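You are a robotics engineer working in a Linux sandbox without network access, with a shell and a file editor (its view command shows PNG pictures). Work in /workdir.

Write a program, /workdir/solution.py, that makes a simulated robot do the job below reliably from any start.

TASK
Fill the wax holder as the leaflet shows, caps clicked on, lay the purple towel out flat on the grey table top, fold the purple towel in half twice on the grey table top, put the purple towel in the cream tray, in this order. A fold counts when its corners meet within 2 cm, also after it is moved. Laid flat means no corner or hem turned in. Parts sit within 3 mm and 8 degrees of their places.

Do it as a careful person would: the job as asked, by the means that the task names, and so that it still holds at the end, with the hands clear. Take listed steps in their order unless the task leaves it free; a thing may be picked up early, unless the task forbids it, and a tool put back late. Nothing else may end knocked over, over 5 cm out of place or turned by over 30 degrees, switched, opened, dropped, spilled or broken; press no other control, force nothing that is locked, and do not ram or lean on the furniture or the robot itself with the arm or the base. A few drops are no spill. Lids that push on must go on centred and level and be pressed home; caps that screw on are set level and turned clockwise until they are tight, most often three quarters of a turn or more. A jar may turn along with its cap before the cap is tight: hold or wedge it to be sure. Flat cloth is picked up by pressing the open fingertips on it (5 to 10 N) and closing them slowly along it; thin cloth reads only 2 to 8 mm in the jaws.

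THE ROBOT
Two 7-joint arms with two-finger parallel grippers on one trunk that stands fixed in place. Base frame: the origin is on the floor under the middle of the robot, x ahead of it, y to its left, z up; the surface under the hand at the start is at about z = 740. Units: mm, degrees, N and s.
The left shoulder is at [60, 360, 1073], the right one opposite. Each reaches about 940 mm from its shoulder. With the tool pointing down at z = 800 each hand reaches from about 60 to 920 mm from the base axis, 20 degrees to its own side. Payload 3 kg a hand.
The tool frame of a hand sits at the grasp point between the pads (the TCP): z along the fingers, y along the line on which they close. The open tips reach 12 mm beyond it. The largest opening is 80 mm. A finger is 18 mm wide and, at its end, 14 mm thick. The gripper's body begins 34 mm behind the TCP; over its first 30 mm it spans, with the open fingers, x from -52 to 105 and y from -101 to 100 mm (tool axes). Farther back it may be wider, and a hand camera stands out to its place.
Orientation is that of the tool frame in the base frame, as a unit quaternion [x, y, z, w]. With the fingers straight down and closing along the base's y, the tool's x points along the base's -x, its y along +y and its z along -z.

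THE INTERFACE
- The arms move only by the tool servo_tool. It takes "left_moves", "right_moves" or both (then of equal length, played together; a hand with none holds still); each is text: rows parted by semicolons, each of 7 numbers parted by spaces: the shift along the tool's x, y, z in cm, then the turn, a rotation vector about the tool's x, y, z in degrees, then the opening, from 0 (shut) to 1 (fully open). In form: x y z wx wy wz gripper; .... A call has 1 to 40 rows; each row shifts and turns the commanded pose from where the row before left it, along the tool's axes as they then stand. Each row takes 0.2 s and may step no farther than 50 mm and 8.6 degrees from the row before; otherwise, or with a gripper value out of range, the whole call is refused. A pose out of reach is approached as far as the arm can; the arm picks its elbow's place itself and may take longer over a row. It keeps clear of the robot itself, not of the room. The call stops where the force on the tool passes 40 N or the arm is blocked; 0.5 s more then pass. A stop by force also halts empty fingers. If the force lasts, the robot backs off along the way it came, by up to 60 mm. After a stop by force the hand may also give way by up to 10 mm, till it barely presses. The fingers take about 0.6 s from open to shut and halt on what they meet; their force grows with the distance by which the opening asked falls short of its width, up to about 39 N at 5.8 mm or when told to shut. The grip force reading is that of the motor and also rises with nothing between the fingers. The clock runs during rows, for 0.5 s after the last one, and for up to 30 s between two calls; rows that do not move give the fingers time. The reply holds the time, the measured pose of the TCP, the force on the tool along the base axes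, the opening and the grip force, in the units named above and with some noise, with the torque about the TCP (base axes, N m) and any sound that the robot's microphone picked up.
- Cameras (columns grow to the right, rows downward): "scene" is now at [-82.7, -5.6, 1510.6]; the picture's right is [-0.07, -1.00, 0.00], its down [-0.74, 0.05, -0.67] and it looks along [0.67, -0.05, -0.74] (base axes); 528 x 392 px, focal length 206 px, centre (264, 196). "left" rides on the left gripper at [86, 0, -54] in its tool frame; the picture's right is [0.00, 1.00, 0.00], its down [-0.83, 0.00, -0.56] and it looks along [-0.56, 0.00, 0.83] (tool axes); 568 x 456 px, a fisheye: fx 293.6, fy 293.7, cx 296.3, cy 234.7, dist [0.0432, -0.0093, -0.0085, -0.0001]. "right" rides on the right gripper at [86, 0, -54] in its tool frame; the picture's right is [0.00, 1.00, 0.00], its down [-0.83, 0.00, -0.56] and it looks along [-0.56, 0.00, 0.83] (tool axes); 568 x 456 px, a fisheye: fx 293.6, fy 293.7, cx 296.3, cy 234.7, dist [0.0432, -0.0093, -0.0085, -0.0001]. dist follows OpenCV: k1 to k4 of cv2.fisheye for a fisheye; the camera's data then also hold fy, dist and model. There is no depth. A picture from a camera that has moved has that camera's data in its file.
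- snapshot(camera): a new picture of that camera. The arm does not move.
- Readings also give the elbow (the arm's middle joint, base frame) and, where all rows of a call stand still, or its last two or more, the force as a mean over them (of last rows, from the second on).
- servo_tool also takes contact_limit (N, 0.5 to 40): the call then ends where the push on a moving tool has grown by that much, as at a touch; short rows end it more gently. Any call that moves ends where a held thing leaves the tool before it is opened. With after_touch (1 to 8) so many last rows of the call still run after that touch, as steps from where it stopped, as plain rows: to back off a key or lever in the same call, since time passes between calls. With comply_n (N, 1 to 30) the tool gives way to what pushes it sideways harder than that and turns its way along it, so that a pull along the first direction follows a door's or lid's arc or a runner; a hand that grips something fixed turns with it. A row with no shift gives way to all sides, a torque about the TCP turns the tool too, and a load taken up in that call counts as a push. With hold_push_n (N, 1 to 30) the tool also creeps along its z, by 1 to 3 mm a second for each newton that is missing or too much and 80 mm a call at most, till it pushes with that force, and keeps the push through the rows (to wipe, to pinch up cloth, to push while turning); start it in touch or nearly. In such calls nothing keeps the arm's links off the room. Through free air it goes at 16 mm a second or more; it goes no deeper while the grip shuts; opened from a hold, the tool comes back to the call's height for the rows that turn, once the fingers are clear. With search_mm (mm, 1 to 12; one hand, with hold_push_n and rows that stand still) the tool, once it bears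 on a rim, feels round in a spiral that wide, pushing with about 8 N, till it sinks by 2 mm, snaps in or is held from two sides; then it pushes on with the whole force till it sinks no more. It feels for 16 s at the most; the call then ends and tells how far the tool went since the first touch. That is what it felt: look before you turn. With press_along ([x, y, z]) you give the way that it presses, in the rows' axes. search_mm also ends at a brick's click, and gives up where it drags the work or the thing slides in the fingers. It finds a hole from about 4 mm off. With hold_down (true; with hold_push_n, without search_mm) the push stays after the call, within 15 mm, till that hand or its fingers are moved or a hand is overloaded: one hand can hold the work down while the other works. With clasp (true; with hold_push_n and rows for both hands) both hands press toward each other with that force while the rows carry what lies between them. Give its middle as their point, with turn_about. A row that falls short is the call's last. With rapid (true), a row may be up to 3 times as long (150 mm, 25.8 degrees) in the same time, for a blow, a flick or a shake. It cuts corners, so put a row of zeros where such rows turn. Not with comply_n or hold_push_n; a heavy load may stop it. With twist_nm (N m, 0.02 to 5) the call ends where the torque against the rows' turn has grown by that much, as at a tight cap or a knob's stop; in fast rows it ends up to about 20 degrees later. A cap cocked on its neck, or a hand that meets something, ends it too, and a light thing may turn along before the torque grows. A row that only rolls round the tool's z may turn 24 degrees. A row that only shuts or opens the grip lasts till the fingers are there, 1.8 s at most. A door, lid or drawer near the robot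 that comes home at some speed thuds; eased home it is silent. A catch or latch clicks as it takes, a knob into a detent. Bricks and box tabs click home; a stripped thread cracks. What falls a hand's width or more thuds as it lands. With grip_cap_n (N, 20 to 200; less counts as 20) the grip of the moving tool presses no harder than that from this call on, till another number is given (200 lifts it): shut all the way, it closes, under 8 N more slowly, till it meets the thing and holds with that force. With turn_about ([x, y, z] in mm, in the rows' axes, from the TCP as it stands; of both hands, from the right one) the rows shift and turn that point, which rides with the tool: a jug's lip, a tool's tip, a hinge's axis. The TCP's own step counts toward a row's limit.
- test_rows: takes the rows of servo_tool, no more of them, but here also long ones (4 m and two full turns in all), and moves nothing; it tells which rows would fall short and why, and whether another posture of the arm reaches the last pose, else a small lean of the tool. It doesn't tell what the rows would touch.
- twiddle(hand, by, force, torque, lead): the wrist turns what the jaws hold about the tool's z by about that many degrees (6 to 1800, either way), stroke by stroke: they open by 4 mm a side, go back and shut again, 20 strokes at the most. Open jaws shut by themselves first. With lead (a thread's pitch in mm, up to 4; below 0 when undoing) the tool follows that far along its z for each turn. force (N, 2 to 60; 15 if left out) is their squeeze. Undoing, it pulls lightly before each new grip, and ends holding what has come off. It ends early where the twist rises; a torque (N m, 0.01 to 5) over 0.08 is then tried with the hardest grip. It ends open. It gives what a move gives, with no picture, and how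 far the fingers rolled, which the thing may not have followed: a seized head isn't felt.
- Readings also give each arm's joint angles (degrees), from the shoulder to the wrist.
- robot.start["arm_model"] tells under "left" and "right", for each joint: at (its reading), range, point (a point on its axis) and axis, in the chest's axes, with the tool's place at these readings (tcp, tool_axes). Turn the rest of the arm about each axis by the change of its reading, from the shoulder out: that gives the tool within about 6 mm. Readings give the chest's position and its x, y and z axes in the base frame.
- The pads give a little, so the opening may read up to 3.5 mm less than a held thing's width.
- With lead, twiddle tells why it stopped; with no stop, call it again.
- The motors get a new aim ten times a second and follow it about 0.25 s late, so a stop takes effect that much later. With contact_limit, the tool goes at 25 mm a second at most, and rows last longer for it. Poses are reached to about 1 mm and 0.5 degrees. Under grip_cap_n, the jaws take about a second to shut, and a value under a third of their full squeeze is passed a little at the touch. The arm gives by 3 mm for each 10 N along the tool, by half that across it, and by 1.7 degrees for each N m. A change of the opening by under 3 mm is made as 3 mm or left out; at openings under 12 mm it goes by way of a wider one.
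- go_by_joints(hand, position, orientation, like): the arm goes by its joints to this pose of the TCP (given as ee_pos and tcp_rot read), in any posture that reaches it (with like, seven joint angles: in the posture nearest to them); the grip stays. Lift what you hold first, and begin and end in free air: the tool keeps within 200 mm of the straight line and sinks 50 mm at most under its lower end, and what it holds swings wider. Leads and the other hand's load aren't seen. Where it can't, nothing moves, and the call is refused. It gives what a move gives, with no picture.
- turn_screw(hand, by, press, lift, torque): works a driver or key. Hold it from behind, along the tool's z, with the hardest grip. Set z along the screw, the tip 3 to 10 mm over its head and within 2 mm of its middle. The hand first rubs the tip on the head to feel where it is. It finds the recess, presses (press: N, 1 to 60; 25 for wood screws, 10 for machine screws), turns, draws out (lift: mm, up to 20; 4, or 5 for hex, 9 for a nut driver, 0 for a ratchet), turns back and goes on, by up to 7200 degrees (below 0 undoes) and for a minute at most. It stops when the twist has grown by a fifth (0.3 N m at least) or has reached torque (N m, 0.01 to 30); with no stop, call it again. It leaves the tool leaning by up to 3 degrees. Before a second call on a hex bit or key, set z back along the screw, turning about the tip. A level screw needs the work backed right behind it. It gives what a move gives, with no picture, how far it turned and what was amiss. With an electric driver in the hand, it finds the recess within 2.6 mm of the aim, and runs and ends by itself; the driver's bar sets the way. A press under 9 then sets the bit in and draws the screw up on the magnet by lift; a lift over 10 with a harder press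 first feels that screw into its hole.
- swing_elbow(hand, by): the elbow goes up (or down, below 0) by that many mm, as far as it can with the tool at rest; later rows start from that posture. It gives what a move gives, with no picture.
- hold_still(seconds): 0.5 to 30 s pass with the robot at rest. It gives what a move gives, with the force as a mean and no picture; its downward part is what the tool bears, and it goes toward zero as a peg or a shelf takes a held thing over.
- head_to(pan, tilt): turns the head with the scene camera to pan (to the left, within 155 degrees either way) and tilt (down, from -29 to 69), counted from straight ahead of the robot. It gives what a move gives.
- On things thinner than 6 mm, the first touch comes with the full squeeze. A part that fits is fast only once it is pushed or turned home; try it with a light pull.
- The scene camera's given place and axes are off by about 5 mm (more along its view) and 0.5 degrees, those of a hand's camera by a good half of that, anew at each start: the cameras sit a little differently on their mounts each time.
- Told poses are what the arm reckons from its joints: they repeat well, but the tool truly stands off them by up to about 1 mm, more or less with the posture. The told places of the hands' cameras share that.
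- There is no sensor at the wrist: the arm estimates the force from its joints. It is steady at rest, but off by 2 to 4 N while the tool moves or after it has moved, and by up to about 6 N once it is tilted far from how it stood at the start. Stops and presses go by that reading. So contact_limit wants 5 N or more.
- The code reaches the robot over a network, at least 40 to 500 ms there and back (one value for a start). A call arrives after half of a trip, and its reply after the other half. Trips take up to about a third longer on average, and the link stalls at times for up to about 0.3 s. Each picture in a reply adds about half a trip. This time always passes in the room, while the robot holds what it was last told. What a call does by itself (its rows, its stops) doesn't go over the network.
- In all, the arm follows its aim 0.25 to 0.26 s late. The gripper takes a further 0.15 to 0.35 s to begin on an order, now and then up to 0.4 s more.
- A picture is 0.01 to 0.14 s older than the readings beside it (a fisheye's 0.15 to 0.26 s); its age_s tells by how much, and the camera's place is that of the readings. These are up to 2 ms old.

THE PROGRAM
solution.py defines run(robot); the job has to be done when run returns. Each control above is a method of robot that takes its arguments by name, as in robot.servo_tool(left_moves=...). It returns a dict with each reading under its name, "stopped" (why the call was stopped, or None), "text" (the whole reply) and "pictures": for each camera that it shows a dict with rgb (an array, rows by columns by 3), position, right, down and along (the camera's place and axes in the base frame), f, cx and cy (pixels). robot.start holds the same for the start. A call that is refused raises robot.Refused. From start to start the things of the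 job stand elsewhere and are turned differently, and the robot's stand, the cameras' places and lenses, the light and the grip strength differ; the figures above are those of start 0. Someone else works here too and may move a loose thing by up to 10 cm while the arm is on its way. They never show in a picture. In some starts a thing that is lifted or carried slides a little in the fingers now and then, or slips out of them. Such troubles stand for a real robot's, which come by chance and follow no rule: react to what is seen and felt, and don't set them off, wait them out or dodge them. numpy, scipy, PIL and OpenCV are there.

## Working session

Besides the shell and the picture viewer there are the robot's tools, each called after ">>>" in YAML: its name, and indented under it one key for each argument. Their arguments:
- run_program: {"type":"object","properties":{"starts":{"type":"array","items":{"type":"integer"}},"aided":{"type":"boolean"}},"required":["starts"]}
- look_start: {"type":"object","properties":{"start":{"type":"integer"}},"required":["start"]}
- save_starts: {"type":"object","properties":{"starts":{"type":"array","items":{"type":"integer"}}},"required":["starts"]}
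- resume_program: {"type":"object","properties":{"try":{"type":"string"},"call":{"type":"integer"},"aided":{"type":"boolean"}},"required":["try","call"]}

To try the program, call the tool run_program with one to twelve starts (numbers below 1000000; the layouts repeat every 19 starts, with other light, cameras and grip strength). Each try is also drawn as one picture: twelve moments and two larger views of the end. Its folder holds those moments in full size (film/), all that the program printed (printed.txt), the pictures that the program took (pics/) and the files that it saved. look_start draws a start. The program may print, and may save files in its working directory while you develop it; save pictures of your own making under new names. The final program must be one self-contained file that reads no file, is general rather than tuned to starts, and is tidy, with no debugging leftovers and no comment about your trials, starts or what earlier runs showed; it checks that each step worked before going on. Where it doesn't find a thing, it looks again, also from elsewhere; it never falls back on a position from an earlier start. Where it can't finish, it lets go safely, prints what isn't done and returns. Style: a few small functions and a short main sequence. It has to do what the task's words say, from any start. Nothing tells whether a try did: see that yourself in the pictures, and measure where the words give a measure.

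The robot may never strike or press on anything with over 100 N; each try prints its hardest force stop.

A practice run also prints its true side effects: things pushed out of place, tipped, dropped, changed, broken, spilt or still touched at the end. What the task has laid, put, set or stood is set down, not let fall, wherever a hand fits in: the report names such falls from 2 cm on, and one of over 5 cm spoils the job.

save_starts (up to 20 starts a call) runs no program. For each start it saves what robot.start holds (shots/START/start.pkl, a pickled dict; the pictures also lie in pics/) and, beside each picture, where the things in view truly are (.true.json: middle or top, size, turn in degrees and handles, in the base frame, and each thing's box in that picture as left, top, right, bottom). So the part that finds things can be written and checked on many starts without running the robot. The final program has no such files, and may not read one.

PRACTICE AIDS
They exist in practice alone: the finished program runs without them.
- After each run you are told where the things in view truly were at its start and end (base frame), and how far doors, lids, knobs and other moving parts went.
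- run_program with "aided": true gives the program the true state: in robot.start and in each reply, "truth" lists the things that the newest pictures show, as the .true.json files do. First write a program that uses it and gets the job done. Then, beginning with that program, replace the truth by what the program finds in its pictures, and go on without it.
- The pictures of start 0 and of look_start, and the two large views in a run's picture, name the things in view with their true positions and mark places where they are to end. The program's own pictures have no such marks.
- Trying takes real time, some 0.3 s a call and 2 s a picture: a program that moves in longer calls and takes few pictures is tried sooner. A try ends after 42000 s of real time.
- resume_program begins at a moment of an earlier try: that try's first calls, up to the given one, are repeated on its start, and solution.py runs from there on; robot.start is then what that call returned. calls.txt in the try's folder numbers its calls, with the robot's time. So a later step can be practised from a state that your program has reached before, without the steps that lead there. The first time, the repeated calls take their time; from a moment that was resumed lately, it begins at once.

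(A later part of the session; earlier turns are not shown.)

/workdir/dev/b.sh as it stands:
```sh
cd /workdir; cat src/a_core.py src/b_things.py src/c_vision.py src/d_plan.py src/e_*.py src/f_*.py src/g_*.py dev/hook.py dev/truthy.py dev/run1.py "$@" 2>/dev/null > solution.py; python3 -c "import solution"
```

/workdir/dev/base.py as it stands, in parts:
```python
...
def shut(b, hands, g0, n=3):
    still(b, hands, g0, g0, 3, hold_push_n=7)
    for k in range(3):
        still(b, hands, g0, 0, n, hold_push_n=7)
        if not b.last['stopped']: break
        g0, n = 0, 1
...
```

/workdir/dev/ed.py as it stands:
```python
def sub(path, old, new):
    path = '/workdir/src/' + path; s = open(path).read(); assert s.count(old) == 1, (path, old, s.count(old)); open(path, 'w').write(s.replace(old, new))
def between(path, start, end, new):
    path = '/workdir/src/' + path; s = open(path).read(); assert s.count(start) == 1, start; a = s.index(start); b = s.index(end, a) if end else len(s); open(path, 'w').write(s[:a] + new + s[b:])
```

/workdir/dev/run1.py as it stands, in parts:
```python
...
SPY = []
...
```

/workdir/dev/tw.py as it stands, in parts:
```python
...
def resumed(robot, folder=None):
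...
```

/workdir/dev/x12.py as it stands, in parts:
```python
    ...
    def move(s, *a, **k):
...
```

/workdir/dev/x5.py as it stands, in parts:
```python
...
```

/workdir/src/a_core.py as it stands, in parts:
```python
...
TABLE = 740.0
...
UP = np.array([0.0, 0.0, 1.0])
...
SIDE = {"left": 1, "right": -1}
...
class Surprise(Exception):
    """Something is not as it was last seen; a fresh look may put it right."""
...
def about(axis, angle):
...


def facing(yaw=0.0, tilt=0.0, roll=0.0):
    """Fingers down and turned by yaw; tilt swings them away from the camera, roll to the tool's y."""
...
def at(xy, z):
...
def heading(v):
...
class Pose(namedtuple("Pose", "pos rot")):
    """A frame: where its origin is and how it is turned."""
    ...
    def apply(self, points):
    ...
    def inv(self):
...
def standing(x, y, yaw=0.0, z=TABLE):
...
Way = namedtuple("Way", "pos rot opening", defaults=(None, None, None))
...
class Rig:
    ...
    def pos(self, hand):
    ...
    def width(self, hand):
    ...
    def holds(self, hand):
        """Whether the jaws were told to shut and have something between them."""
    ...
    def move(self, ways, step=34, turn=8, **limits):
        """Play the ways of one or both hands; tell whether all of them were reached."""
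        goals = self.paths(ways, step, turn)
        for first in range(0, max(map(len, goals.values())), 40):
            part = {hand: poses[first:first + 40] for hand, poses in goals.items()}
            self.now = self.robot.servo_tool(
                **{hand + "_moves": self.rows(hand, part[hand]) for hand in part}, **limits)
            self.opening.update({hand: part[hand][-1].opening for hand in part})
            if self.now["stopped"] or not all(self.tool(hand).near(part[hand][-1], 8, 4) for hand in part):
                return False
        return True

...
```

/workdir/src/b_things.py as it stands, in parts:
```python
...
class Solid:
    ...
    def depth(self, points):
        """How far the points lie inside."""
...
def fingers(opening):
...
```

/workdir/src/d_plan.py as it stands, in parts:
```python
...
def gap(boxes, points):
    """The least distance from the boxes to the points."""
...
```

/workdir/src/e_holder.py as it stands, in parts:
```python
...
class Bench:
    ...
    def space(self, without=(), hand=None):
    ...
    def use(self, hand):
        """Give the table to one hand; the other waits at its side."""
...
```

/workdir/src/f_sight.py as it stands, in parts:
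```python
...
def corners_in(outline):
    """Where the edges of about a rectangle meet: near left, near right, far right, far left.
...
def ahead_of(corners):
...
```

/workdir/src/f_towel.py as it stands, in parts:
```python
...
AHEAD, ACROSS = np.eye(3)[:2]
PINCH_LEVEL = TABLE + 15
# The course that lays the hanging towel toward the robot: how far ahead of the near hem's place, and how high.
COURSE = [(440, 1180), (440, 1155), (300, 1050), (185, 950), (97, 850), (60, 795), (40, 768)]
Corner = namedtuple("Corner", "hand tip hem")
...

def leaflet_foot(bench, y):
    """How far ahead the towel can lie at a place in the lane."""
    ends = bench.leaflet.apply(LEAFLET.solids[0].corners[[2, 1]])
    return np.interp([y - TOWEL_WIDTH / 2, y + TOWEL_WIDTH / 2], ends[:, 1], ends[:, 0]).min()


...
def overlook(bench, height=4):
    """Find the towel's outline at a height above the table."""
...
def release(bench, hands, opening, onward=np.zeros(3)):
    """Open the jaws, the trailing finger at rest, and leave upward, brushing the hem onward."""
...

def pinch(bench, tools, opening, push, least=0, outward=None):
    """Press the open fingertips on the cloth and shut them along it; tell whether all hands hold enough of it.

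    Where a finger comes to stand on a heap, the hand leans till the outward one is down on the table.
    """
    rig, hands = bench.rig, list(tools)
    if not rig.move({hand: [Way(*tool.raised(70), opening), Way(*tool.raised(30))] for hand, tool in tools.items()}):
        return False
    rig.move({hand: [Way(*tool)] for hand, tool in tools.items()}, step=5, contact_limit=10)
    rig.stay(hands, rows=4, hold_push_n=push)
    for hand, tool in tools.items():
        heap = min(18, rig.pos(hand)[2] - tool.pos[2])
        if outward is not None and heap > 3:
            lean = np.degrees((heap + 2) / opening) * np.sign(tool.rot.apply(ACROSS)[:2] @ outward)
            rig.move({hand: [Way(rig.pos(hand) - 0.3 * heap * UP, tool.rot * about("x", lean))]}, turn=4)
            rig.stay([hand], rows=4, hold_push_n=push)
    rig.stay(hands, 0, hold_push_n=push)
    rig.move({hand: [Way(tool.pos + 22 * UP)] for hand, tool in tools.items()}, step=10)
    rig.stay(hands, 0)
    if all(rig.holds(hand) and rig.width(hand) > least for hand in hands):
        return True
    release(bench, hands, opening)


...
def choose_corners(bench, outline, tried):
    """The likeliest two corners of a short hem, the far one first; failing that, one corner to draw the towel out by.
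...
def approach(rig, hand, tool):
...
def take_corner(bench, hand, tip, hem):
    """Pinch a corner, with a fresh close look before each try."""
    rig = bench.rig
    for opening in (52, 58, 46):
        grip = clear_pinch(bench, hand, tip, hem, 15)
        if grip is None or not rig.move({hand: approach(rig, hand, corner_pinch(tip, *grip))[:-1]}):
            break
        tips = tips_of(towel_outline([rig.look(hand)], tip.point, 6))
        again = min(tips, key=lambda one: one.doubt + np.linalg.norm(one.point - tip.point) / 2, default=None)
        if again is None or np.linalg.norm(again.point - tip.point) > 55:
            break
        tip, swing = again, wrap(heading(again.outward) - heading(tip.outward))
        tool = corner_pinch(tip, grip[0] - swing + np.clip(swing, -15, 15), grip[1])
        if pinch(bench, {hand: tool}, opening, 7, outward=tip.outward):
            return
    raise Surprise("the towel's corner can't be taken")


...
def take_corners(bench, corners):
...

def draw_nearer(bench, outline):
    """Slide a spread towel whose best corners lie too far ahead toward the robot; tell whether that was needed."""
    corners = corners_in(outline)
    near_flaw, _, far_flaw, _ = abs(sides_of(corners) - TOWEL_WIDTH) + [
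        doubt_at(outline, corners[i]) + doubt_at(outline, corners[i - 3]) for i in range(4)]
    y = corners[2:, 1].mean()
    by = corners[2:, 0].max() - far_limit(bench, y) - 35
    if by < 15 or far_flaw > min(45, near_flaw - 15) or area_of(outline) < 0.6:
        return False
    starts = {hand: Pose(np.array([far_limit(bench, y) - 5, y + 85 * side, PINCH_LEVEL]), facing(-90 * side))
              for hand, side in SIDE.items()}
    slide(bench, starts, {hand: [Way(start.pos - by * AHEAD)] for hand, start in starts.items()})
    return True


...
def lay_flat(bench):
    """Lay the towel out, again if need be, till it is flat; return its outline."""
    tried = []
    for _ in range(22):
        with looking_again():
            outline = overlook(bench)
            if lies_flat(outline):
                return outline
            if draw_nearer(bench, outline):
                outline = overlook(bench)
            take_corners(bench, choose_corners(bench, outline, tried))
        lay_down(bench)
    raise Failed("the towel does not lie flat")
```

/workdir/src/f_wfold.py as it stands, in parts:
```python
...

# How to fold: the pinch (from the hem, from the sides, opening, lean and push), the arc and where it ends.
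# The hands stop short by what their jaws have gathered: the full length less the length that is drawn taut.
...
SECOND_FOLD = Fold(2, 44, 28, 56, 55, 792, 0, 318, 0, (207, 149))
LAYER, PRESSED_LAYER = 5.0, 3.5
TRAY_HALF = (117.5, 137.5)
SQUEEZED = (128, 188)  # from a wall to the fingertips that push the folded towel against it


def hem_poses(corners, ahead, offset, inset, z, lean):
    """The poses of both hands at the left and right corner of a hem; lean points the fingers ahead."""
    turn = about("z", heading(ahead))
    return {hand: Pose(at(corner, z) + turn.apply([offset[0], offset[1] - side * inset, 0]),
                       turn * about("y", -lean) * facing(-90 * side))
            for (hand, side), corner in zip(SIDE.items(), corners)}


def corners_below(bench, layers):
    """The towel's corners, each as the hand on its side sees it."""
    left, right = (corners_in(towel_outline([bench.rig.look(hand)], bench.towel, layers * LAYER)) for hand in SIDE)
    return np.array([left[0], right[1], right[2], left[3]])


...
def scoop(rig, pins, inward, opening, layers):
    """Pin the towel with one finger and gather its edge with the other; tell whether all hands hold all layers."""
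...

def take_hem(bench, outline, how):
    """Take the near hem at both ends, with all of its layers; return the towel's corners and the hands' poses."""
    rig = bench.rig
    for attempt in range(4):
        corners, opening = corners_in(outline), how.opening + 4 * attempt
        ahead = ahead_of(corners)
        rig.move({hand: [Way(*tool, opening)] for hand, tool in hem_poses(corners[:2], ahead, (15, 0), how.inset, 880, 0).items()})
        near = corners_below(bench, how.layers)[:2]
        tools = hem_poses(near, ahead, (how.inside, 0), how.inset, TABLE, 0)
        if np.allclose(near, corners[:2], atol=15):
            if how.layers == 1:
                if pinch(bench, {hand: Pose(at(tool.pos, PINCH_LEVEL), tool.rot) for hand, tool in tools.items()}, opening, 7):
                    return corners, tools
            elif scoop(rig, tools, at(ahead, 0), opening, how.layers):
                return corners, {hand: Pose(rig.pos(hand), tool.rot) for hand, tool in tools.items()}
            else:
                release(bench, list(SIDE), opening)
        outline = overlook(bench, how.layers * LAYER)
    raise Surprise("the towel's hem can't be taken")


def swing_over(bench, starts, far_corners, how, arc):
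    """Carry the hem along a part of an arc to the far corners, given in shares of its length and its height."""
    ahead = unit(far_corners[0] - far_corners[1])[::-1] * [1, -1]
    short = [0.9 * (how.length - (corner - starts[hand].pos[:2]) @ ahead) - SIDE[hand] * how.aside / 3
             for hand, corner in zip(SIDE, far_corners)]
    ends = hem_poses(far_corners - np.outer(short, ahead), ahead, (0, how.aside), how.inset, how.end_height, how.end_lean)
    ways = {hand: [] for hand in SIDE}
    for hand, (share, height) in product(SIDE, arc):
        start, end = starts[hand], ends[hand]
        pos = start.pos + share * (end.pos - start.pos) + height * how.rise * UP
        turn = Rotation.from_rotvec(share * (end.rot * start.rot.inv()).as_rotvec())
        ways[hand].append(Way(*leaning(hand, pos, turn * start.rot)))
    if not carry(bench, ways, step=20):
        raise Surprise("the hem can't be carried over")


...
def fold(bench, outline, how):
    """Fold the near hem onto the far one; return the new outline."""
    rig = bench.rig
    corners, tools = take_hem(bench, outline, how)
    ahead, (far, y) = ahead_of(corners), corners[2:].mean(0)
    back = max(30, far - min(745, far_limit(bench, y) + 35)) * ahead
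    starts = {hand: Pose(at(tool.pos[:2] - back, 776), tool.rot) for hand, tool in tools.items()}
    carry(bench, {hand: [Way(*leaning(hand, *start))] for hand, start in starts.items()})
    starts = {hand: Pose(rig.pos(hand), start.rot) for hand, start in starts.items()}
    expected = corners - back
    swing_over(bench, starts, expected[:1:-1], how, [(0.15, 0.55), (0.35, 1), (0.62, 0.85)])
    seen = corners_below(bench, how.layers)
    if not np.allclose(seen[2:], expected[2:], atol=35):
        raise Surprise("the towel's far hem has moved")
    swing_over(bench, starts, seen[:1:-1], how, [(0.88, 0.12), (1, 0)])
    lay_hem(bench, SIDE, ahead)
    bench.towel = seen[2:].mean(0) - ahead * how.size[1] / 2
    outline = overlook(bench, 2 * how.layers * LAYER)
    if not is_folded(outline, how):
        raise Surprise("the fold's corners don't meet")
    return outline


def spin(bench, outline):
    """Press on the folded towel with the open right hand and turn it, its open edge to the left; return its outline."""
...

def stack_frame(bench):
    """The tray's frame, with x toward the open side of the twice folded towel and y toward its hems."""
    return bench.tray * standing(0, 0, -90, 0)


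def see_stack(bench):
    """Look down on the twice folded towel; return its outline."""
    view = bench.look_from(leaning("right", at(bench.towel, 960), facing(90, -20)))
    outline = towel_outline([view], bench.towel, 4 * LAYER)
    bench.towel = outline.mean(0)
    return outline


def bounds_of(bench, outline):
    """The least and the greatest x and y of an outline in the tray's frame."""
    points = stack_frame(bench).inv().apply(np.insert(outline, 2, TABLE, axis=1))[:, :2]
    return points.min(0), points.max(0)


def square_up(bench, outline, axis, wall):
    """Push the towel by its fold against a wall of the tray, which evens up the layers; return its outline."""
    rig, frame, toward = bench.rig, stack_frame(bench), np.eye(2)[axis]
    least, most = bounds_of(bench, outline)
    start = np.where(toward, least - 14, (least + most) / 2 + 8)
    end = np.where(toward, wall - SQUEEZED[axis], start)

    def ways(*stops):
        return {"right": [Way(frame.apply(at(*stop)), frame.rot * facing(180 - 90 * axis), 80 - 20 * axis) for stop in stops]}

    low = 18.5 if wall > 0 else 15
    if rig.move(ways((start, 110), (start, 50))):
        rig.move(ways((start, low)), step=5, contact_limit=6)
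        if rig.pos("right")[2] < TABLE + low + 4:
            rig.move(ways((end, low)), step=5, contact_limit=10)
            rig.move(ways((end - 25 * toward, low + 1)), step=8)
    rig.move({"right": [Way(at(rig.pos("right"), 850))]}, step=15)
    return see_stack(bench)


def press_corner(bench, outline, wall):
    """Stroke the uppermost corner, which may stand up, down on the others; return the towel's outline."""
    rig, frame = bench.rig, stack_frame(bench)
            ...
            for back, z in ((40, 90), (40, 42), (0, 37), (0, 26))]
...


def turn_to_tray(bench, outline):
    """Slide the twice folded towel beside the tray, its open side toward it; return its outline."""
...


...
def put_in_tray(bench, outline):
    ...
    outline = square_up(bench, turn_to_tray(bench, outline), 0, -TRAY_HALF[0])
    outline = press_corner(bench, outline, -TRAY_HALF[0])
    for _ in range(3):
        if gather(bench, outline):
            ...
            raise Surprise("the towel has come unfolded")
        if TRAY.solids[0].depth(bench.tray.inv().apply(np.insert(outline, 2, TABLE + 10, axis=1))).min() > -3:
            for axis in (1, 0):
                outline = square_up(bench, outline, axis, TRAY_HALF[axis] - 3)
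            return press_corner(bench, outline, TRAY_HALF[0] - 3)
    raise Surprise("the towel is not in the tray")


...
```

View /workdir/dev/a.png

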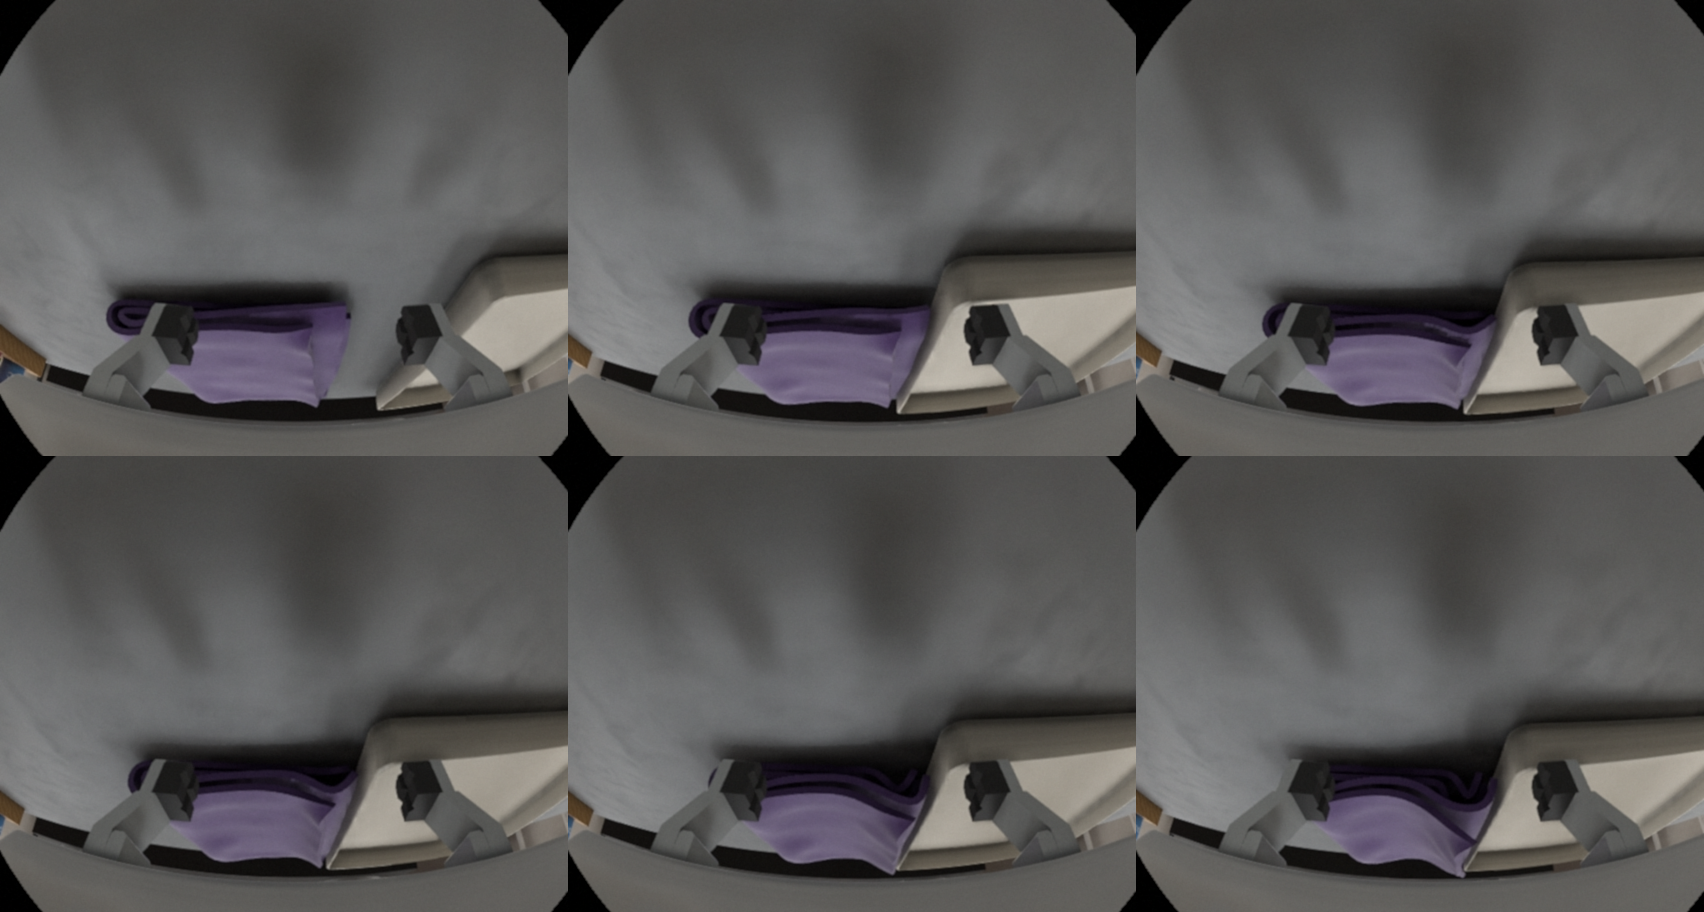

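```bash
cd /workdir && grep -n "passed its limit" runs/083_start253/log.txt | sed 's/ j\[[^]]*\]//g; s/servo_tool //' | cut -c1-200; n=$(grep -n "passed its limit" runs/083_start253/log.txt | head -1 | cut -d: -f1); sed -n "$((n-14)),$((n+3))p" runs/083_start253/log.txt | grep -v "snapshot\|hold_still" | sed 's/ j\[[^]]*\]//g; s/servo_tool //; s/: the force on the tool changed.*//' | cut -c1-170; cat src/d_plan.py
```

```text
1863:1266 {} | r n6 [380.9,-193.7,787.0] F[-1.8,-0.4,0.8] w52.1/0.0 t2358.2 ['stopped in row 6 (right hand): the force on the tool passed its limit at 50 N (the readings are from after the stop); the 
1872:1272 {} | l n40 [740.3,109.3,1169.7] F[-0.7,-11.4,2.3] w9.0/26.4 | r n40 [738.9,-48.7,1165.5] F[-0.4,9.2,-3.4] w7.3/22.4 t2380.4 ['the left forearm leant on something, up to 29 N', 'stopped in ro
2062:1411 {'contact_limit': 10} | r n7 [550.2,-154.9,779.7] F[-1.0,-0.1,-1.0] w51.8/0.0 t2657.2 ['stopped in row 3 (right hand): the force on the tool passed its limit at 40 N (the readings are from a
1253 {} | l n4 [517.3,-180.0,804.4] F[0.9,-2.2,4.1] w12.3/24.7 t2344.7 []
1254 test_rows {} tNone ['right hand would fall short: row 2, 3, 4 (row 2: the arm would meet the other arm; short by 10.0 mm and 0.0 degrees; another posture of the arm 
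1255 test_rows {} tNone ['right hand would fall short: row 2, 3, 4 (row 2: the arm would meet the other arm; short by 15.0 mm and 1.0 degrees; another posture of the arm 
1256 test_rows {} tNone ['right hand would fall short: row 2, 3, 4 (row 2: the arm would meet the other arm; short by 13.0 mm and 0.0 degrees; another posture of the arm 
1257 {} | l n3 [502.0,-139.9,805.9] F[-0.2,-2.3,3.5] w12.0/23.7 t2346.1 []
1258 test_rows {} tNone ['every row is in reach']
1259 test_rows {} tNone ['every row is in reach']
1260 {} | r n18 [378.6,-231.4,839.2] F[-2.0,-1.8,-0.3] w51.8/0.1 t2351.2 []
   # look d220
1263 {} | r n4 [382.1,-197.8,785.3] F[-2.9,-1.5,-1.4] w51.8/0.1 t2354.0 []
1264 {'contact_limit': 10} | r n7 [382.2,-198.1,780.1] F[-2.4,-1.8,-1.2] w51.8/0.0 t2355.2 ["stopped in row 3 (right hand)
1265 {'hold_push_n': 7} | r n4 [382.3,-197.9,780.0] F[-4.2,-3.3,8.8] w51.5/0.1 t2356.6 []
1266 {} | r n6 [380.9,-193.7,787.0] F[-1.8,-0.4,0.8] w52.1/0.0 t2358.2 ['stopped in row 6 (right hand): the force on the tool passed its limit at 50 N (the readings are f
1267 {'hold_push_n': 7} | r n4 [381.2,-194.2,786.8] F[-1.6,-2.1,6.2] w51.5/0.0 t2359.6 []
1268 {'hold_push_n': 7} | r n1 [382.6,-194.4,783.6] F[-2.8,-0.9,5.6] w9.8/29.8 t2362.0 []
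1269 {} | r n1 [382.6,-195.5,782.0] F[-2.1,4.3,19.8] w10.1/30.1 t2362.8 []


# ---------------------------------------------------------------- planning

# An unfit grip serves only to bring a part to a better place on the table.
Grip = namedtuple("Grip", "cost tool width unfit")


def corners_of(boxes):
    return np.array([corner for low, high in boxes for corner in product(*zip(low, high))])


def gap(boxes, points):
    """The least distance from the boxes to the points."""
    points = points[(points ** 2).sum(1) < 260 ** 2]
    outside = np.maximum(boxes[:, None, 0] - points, points - boxes[:, None, 1]).clip(0)
    return np.sqrt((outside ** 2).sum(-1).min(initial=1e4))


def ranked(options):
    return sorted((option for option in options if np.isfinite(option[0])), key=lambda option: option[0])


def strain(hand, tool):
    """How awkward a pose of the tool is for the arm; infinite where it is out of reach."""
    wrist, out = wrist_of(hand, tool), unit(at(tool.pos - SHOULDER[hand], 0))
    roll = lean_and_yaw(hand, tool.pos, tool.rot)[1] - heading(out) + 45 * SIDE[hand]
    cramped = max(0, 255 - np.linalg.norm(wrist[:2]))
    if wrist @ out < 170 or not LEAST_REACH < np.linalg.norm(wrist) < 716 or abs(roll) > 158:
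        return np.inf
    stretched = max(0, np.linalg.norm(wrist) - 680)
    return stretched + cramped ** 2 / 40 + max(0, abs(roll) + cramped - 120) / 2 + abs(roll) / 50


@lru_cache
def ways_to_hold(kind):
    """Grips in a part's own frame, from its top and, for a cap, from its open end too."""
    found = []
    for side, height, tilt in product((0,) if kind.round else (0, 90), kind.grips, range(-180, 180, 5)):
        if abs(tilt) <= 65 or kind.hollow and abs(tilt) >= 120:
            outline = [solid for solid in kind.solids if solid.foot < height - 8][-1].outline
            width = np.ptp(outline[:, int(side == 0)])
            tool = Pose((height if abs(tilt) < 90 else kind.height - height) * UP, facing(side, tilt))
            skin = tool.inv().apply(kind.skin)
            if gap(BODY, skin) > 2.5 and gap(fingers(width + 2), skin) > 0.3:
                found.append(Grip(abs(wrap(tilt, 180)) + 1.5 * (height - kind.grips[0]), tool, width, side > 0))
    return found


class Space:
    """The room that a hand has among obstacles, which are given as points."""

    def __init__(self, hand, obstacles):
        self.hand, self.obstacles, self.nearest = hand, obstacles, cKDTree(obstacles)

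    def cost(self, tool, opening):
        """The cost of a pose of the hand; infinite where it can't be there."""
        cost = strain(self.hand, tool)
        if np.isinf(cost) or tool.apply(corners_of(fingers(opening)))[:, 2].min() < TABLE + 1:
            return np.inf
        room = min(tool.apply(corners_of(BODY))[:, 2].min() - TABLE,
                   gap(np.concatenate([BODY, fingers(opening)]), tool.inv().apply(self.obstacles)),
                   self.nearest.query(SHOULDER[self.hand] + wrist_of(self.hand, tool))[0] - WRIST_RADIUS)
        return np.inf if room < 3 else cost + 60 * np.exp(-room / 8)

    def grips(self, kind, pose):
        """For each way to hold a part, the easiest pose of the tool that takes it where it is."""
        turned = [pose * standing(0, 0, spin, 0) for spin in kind.spins]
        if kind.round and lying(pose):
            turned = [one for one in turned if abs(one.rot.apply([0, 1, 0])[2]) < 0.05]
        for grip in ways_to_hold(kind):
            options = []
            for tool in (one * grip.tool for one in turned):
                if tool.tilt() < 119 or abs(tool.rot.apply([0, 1, 0])[2]) > 0.05:
                    continue
                lift = max(0, TABLE + 2.5 - tool.apply(corners_of(fingers(grip.width)))[:, 2].min(),
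                           TABLE + 5 - tool.apply(corners_of(BODY))[:, 2].min())
                if lift < (5 if pose.tilt() < 45 else 9):
                    cost = grip.cost + self.cost(tool.raised(lift), grip.width + 14) + 2 * lift
                    options.append(grip._replace(cost=cost, tool=tool.raised(lift)))
            yield from ranked(options)[:1]

    def seatings(self, kind, held, width, seat):
        """Poses of the tool that put a held part on its seat, the easiest first."""
        tools = [seat * standing(0, 0, spin, 0) * held.inv() for spin in kind.spins]
        return ranked((self.cost(tool, width + 8), tool) for tool in tools if tool.tilt() > 110)

    def set_downs(self, kind, held, width, spots):
        """Poses of the tool that stand a held part on the table, or lay it down if it is held upside down."""
        laid = held.tilt() < 90
        rest = kind.rests[int(laid)]
        turns = [rest.rot * about("z", spin) * held.rot.inv() for spin in kind.spins]
        level = min(turns, key=lambda rot: 3 * abs(rot.apply([0, 1, 0])[2]) + rot.apply(UP)[2])
        if abs(level.apply([0, 1, 0])[2]) > 0.15:
            return []
        tilt = np.degrees(np.arctan2(-level.apply([1, 0, 0])[2], -level.apply(UP)[2]))
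        depth, _, height = np.ptp((facing(0, tilt) * held.rot).apply(kind.skin), axis=0)
        settles = 0.6 * heading([height, depth]) * (height < 30)  # from this lean a low cap settles level by itself
        options = []
        for spot, yaw, lean in product(spots, range(0, 360, 45), {0, settles / 2, settles}):
            tool = Pose(0 * UP, facing(yaw, tilt - lean * np.sign(tilt)))
            points = (tool * held).apply(kind.skin)
            tool = Pose(at(spot - points.mean(0)[:2], TABLE - points[:, 2].min()), tool.rot)
            from_other_end = Pose(at(2 * spot - tool.pos[:2], tool.pos[2]), about("z", 180) * tool.rot)
            regrip = 150 + min(200, self.cost(from_other_end, width + 20)) if laid else 0
            options.append((self.cost(tool, width + 20) + lean + abs(tilt) / 2 + regrip, tool))
        return ranked(options)

    def eased(self, tool):
        """The pose shifted toward or away from the shoulder, to where the arm turns the hand freely."""
        out = (tool.pos - SHOULDER[self.hand]) * [1, 1, 0]
        reach = np.linalg.norm(out)
        return Pose(tool.pos + out * (np.clip(reach, 400, 620) / reach - 1), tool.rot)

    def route(self, start, end, load=None):
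        """Ways from one pose to another: up, across above all parts and clear of the obstacles, and down.

        The load is given as points in the tool frame; it is allowed to hang lower than it was gripped.
        """
        boxes = np.array([*BODY, *fingers(80)] + ([] if load is None else [[load.min(0), load.max(0)]]))
        stops = [start, self.eased(start), self.eased(end), end]
        poses = path(self.hand, Way(*start), [Way(*stop) for stop in stops], 25, 12)
        hang = min(pose.rot.apply(corners_of(boxes))[:, 2].min() for pose in poses) - 25 * (load is not None)
        lowest = max(ABOVE_PARTS - hang, start.pos[2], end.pos[2])
        for height in np.arange(lowest, max(lowest + 1, 1250), 15):
            frames = (Pose(at(pose.pos, height), pose.rot) for pose in poses)
            if all(gap(boxes, frame.inv().apply(self.obstacles)) > 10 for frame in frames):
                break
        return [Way(at(stop.pos, height), stop.rot) for stop in stops] + [Way(*end)]
```

```bash
cd /workdir && PYTHONPATH=dev python3 - <<'E'
from ed import *
between('f_wfold.py', 'def press_corner', 'def turn_to_tray', '')
sub('f_wfold.py', '''    outline = press_corner(bench, outline, -TRAY_HALF[0])
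''', '')
sub('f_wfold.py', 'return press_corner(bench, outline, TRAY_HALF[0] - 3)', 'return')
sub('f_wfold.py', 'TRAY_HALF = (117.5, 137.5)\n', '')
sub('f_wfold.py', 'SQUEEZED = (128, 188)', 'SQUEEZED = (137, 193)')
between('f_wfold.py', 'def stack_frame', 'def see_stack', '')
between('f_wfold.py', 'def bounds_of', 'def square_up', '')
sub('f_wfold.py', '''    least, most = bounds_of(bench, outline)
    start = np.where(toward, least - 14, (least + most) / 2 + 8)
''', '''    points = from_tray(bench, outline)
    start = np.where(toward, points.min(0) - 14, points.mean(0) + 8)
''')
sub('f_wfold.py', 'TRAY.solids[0].depth(bench.tray.inv().apply(np.insert(outline, 2, TABLE + 10, axis=1))).min() > -3', 'within_rim(bench, outline).min() > -3')
s = open('/workdir/src/f_wfold.py').read().replace('stack_frame', 'tray_frame'); open('/workdir/src/f_wfold.py', 'w').write(s)
s = open('/workdir/dev/fl.py').read().replace('stack_frame', 'tray_frame'); open('/workdir/dev/fl.py', 'w').write(s)
sub('f_towel.py', 'PINCH_LEVEL = TABLE + 15\n', 'PINCH_LEVEL = TABLE + 15\nTRAY_HALF = (117.5, 137.5)\n')
sub('f_towel.py', 'def leaflet_foot', '''def tray_frame(bench):
    """The tray's frame, with x to the right, where the folded towel's open side goes, and y ahead, where its hems go."""
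    return bench.tray * standing(0, 0, -90, 0)


def from_tray(bench, points):
    return tray_frame(bench).inv().apply(np.insert(points, 2, TABLE, axis=1))[:, :2]


def within_rim(bench, points):
    """How far points lie inside the tray's rim."""
    return (TRAY_HALF - abs(from_tray(bench, points))).min(1)


def leaflet_foot''')
sub('f_towel.py', '''    rig.move({hand: [Way(tool.pos + 22 * UP)] for hand, tool in tools.items()}, step=10)
''', '''    rig.move({hand: [Way(at(tool.pos, rig.pos(hand)[2] + 22))] for hand, tool in tools.items()}, step=10)
''')
sub('f_towel.py', '''        if pinch(bench, {hand: tool}, opening, 7, outward=tip.outward):
''', '''        if gap(fingers(opening), tool.inv().apply(bench.space(hand=hand).obstacles)) < 3:
            break
        if pinch(bench, {hand: tool}, opening, tip.outward):
''')
sub('f_towel.py', 'def pinch(bench, tools, opening, push, least=0, outward=None):', 'def pinch(bench, tools, opening, outward=None):')
sub('f_towel.py', 'tell whether all hands hold enough of it.', 'tell whether all hands hold it.')
sub('f_towel.py', 'rig.holds(hand) and rig.width(hand) > least for hand in hands', 'map(rig.holds, hands)')
s = open('/workdir/src/f_towel.py').read().replace('hold_push_n=push', 'hold_push_n=7'); open('/workdir/src/f_towel.py', 'w').write(s)
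sub('f_towel.py', 'def draw_nearer', '''def take_off_tray(bench, outline):
    """Pinch a towel that has come to lie on the tray, well away from the rim."""
    contour = outline.astype(np.float32)
    spots = bench.towel + np.mgrid[-150:151:15, -150:151:15].reshape(2, -1).T
    inside = np.array([cv2.pointPolygonTest(contour, tuple(spot), True) for spot in spots])
    spot = spots[np.argmax(np.minimum(inside, abs(within_rim(bench, spots)) - 45))]
    bench.use("right")
    tool = Pose(at(spot, PINCH_LEVEL + 4), facing(90))
    if bench.rig.move({"right": approach(bench.rig, "right", tool)[:-1]}):
        pinch(bench, {"right": tool}, 60)


def draw_nearer''')
sub('f_towel.py', '''            if draw_nearer(bench, outline):
                outline = overlook(bench)
            take_corners(bench, choose_corners(bench, outline, tried))
''', '''            if within_rim(bench, outline).max() > 12:
                take_off_tray(bench, outline)
            else:
                outline = overlook(bench) if draw_nearer(bench, outline) else outline
                take_corners(bench, choose_corners(bench, outline, tried))
''')
between('f_wfold.py', '# How to fold', 'LAYER, PRESSED', '''# How to fold: the layers taken, the grip (from the hem, from the sides, opening), the arc, and the size it leaves.
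# The hands stop short by what their jaws have gathered: the full length less the length that is drawn taut.
# The first fold ends a little aside, since in the second the inner layer has the shorter way round.
Fold = namedtuple("Fold", "layers inside inset opening rise end_height length aside size")
FIRST_FOLD = Fold(1, 15, 30, 50, 105, 778, 427, -13, (298, 207))
SECOND_FOLD = Fold(2, 44, 28, 56, 55, 792, 314, 0, (207, 149))
''')
between('f_wfold.py', 'def hem_poses', 'def corners_below', '''def hem_poses(corners, ahead, offset, inset, z):
    """The poses of both hands at the left and right corner of a hem."""
    turn = about("z", heading(ahead))
    return {hand: Pose(at(corner, z) + turn.apply([offset[0], offset[1] - side * inset, 0]), turn * facing(-90 * side))
            for (hand, side), corner in zip(SIDE.items(), corners)}


''')
between('f_wfold.py', 'def take_hem', 'def swing_over', '''def grip_hem(bench, near, ahead, how, opening):
    """Pinch a single hem or scoop up a double one at its near corners; tell whether both hands hold it."""
    tools = hem_poses(near, ahead, (how.inside, 0), how.inset, PINCH_LEVEL if how.layers == 1 else TABLE)
    if how.layers == 1:
        return pinch(bench, tools, opening)
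    if scoop(bench.rig, tools, at(ahead, 0), opening, how.layers):
        return True
    release(bench, SIDE, opening)


def take_hem(bench, outline, how):
    """Take the near hem at both ends, with a close look before each try; return the towel's corners."""
    for opening in how.opening + 4 * np.arange(4):
        corners = corners_in(outline)
        above = hem_poses(corners[:2], ahead_of(corners), (15, 0), how.inset, 880)
        bench.rig.move({hand: [Way(*tool, opening)] for hand, tool in above.items()})
        near = corners_below(bench, how.layers)[:2]
        if np.allclose(near, corners[:2], atol=15) and grip_hem(bench, near, ahead_of(corners), how, opening):
            return corners
        outline = overlook(bench, how.layers * LAYER)
    raise Surprise("the towel's hem can't be taken")


''')
sub('f_wfold.py', 'how.end_height, how.end_lean)', 'how.end_height)')
sub('f_wfold.py', '''    rig = bench.rig
    corners, tools = take_hem(bench, outline, how)
''', '''    rig, corners = bench.rig, take_hem(bench, outline, how)
''')
sub('f_wfold.py', '''    starts = {hand: Pose(at(tool.pos[:2] - back, 776), tool.rot) for hand, tool in tools.items()}
''', '''    starts = hem_poses([rig.pos(hand)[:2] - back for hand in SIDE], ahead, (0, 0), 0, 776)
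''')
E
cat dev/x7.py; sh dev/t.sh dev/dry.py 2>&1 | tail -5; cat > dev/x20.py <<'E'
def run(robot):
    bench = resumed(robot); rig = bench.rig; bench.towel = (rig.pos('left') + rig.pos('right'))[:2] / 2
    try:
        o = fold(bench, overlook(bench), FIRST_FOLD); o = spin(bench, o); print('spun', SPY[0].n)
        put_in_tray(bench, fold(bench, o, SECOND_FOLD))
    except Surprise as e: print(repr(e))
E
sh dev/b.sh dev/tw.py dev/fl.py dev/x5.py
```

```text
def run(robot):
    bench = resumed(robot); bench.cloth = at(bench.towel, 750)[None]
    try: put_towel_away(bench)
    except (Failed, Surprise) as e: print(repr(e))
    leave(bench)
    t, op = own()
    if t is not None: print('END own', ri(t), 'gaps', ri([np.linalg.norm((t[i] - t[j])[:2]) for i in range(4) for j in range(i)]))
dry ok 106
dry ok 107
```

```bash
cd /workdir && sh dev/b.sh dev/tw.py dev/fl.py dev/x20.py
```

```text
(no output)
```

>>> resume_program:
  try: "080_start242"
  call: 371
  aided: true

```text
start 242: the program ran to its end; ended at 907 s after 124 calls; force stops 0; side effects: none; picture: runs/096_start242/film.png
truly, at the start (base frame, mm): wooden holder middle [586.0, 277.0, 757.0], turned 114.0 degrees; yellow wax cartridge middle [762.0, 263.0, 800.0], turned -47.0 degrees; pink wax cartridge middle [824.0, 202.0, 800.0], turned -55.0 degrees; green oil bottle middle [738.0, 435.0, 788.0], turned -162.0 degrees; blue talc shaker middle [825.0, 86.0, 780.0], turned 164.0 degrees; cartridge cap middle [727.0, 370.0, 753.0], turned -108.0 degrees; cartridge cap middle [829.0, 363.0, 753.0], turned 154.0 degrees; talc cap middle [831.0, 450.0, 748.0], turned -161.0 degrees; purple towel middle [686.0, -42.0, 771.0], its own corners [[611.0, -93.0, 743.0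], [719.0, -42.0, 744.0], [796.0, 65.0, 756.0], [555.0, -4.0, 745.0]], 26% lying open; grey table top top [810.0, 0.0, 740.0], turned -90.0 degrees; cream tray inside top [615.0, -335.0, 744.0], turned -90.0 degrees; cream tray middle [615.0, -335.0, 754.0], turned -90.0 degrees
truly, at the end (base frame, mm): wooden holder middle [587.0, 277.0, 757.0], turned 114.0 degrees; yellow wax cartridge middle [573.0, 231.0, 806.0], turned -66.0 degrees; pink wax cartridge middle [544.0, 296.0, 806.0], turned -66.0 degrees; green oil bottle middle [625.0, 255.0, 794.0], turned 81.0 degrees; blue talc shaker middle [595.0, 322.0, 786.0], turned 51.0 degrees; cartridge cap middle [573.0, 231.0, 859.0], turned -66.0 degrees; cartridge cap middle [544.0, 296.0, 859.0], turned 114.0 degrees; talc cap middle [595.0, 322.0, 825.0], turned 121.0 degrees; purple towel middle [650.0, -375.0, 759.0], its own corners [[746.0, -436.0, 750.0], [744.0, -438.0, 776.0], [744.0, -447.0, 752.0], [741.0, -442.0, 750.0]], 25% lying open; grey table top top [810.0, 0.0, 740.0], turned -90.0 degrees; cream tray inside top [615.0, -335.0, 744.0], turned -90.0 degrees; cream tray middle [615.0, -335.0, 754.0], turned -90.0 degrees
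F1 w[4.9, 4.8] | l L379 seen[3,1] end[-43,-42] moved[0,0] err[3,-12] | r L381 seen[0,1] end[-36,19] moved[0,0] err[0,-9]
spun 44
F2 w[5.1, 15.1] pre far[8,1] near[13,4] | L265 seen[13,3] mid[9,-1] end[-19,-25] moved[2,0] | ib,it,ot [[10,0],[29,1],[10,-2]] max 29
 turn_t ib,it,ot [[8,0],[22,3],[0,0]] max 22 z5,8,24 [-347,-105][-178,105]
 square ib,it,ot [[2,-1],[7,0],[-2,1]] max 9 z5,7,35 [-271,-118][-120,100]
 put_in ib,it,ot [[9,-4],[21,-3],[4,-6]] max 21 z2,6,21 [-58,-101][104,111]
 square ib,it,ot [[8,-5],[21,0],[2,-1]] max 21 z1,7,22 [-58,-71][106,141]
 square ib,it,ot [[6,-5],[11,-2],[2,-2]] max 11 z0,2,26 [-36,-79][113,139]
```

```bash
cd /workdir && PYTHONPATH=dev python3 - <<'E'
from ed import *
between('f_wfold.py', '# The hands stop short', 'LAYER, PRESSED', '''# The hands stop short by what their jaws have gathered, which for a pinch shows in the length that is drawn taut.
# The first fold ends a little aside, since in the second the inner layer has the shorter way round.
Fold = namedtuple("Fold", "layers inside inset opening rise end_height gathered aside size")
FIRST_FOLD = Fold(1, 15, 30, 50, 105, 778, lambda taut: 0.9 * (427 - taut), -15, (298, 207))
SECOND_FOLD = Fold(2, 44, 28, 56, 55, 792, lambda taut: 45, 0, (207, 149))
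''')
sub('f_wfold.py', '0.9 * (how.length - (corner - starts[hand].pos[:2]) @ ahead)', 'how.gathered((corner - starts[hand].pos[:2]) @ ahead)')
E
sh dev/b.sh dev/tw.py dev/fl.py dev/x5.py
```

```text
(no output)
```

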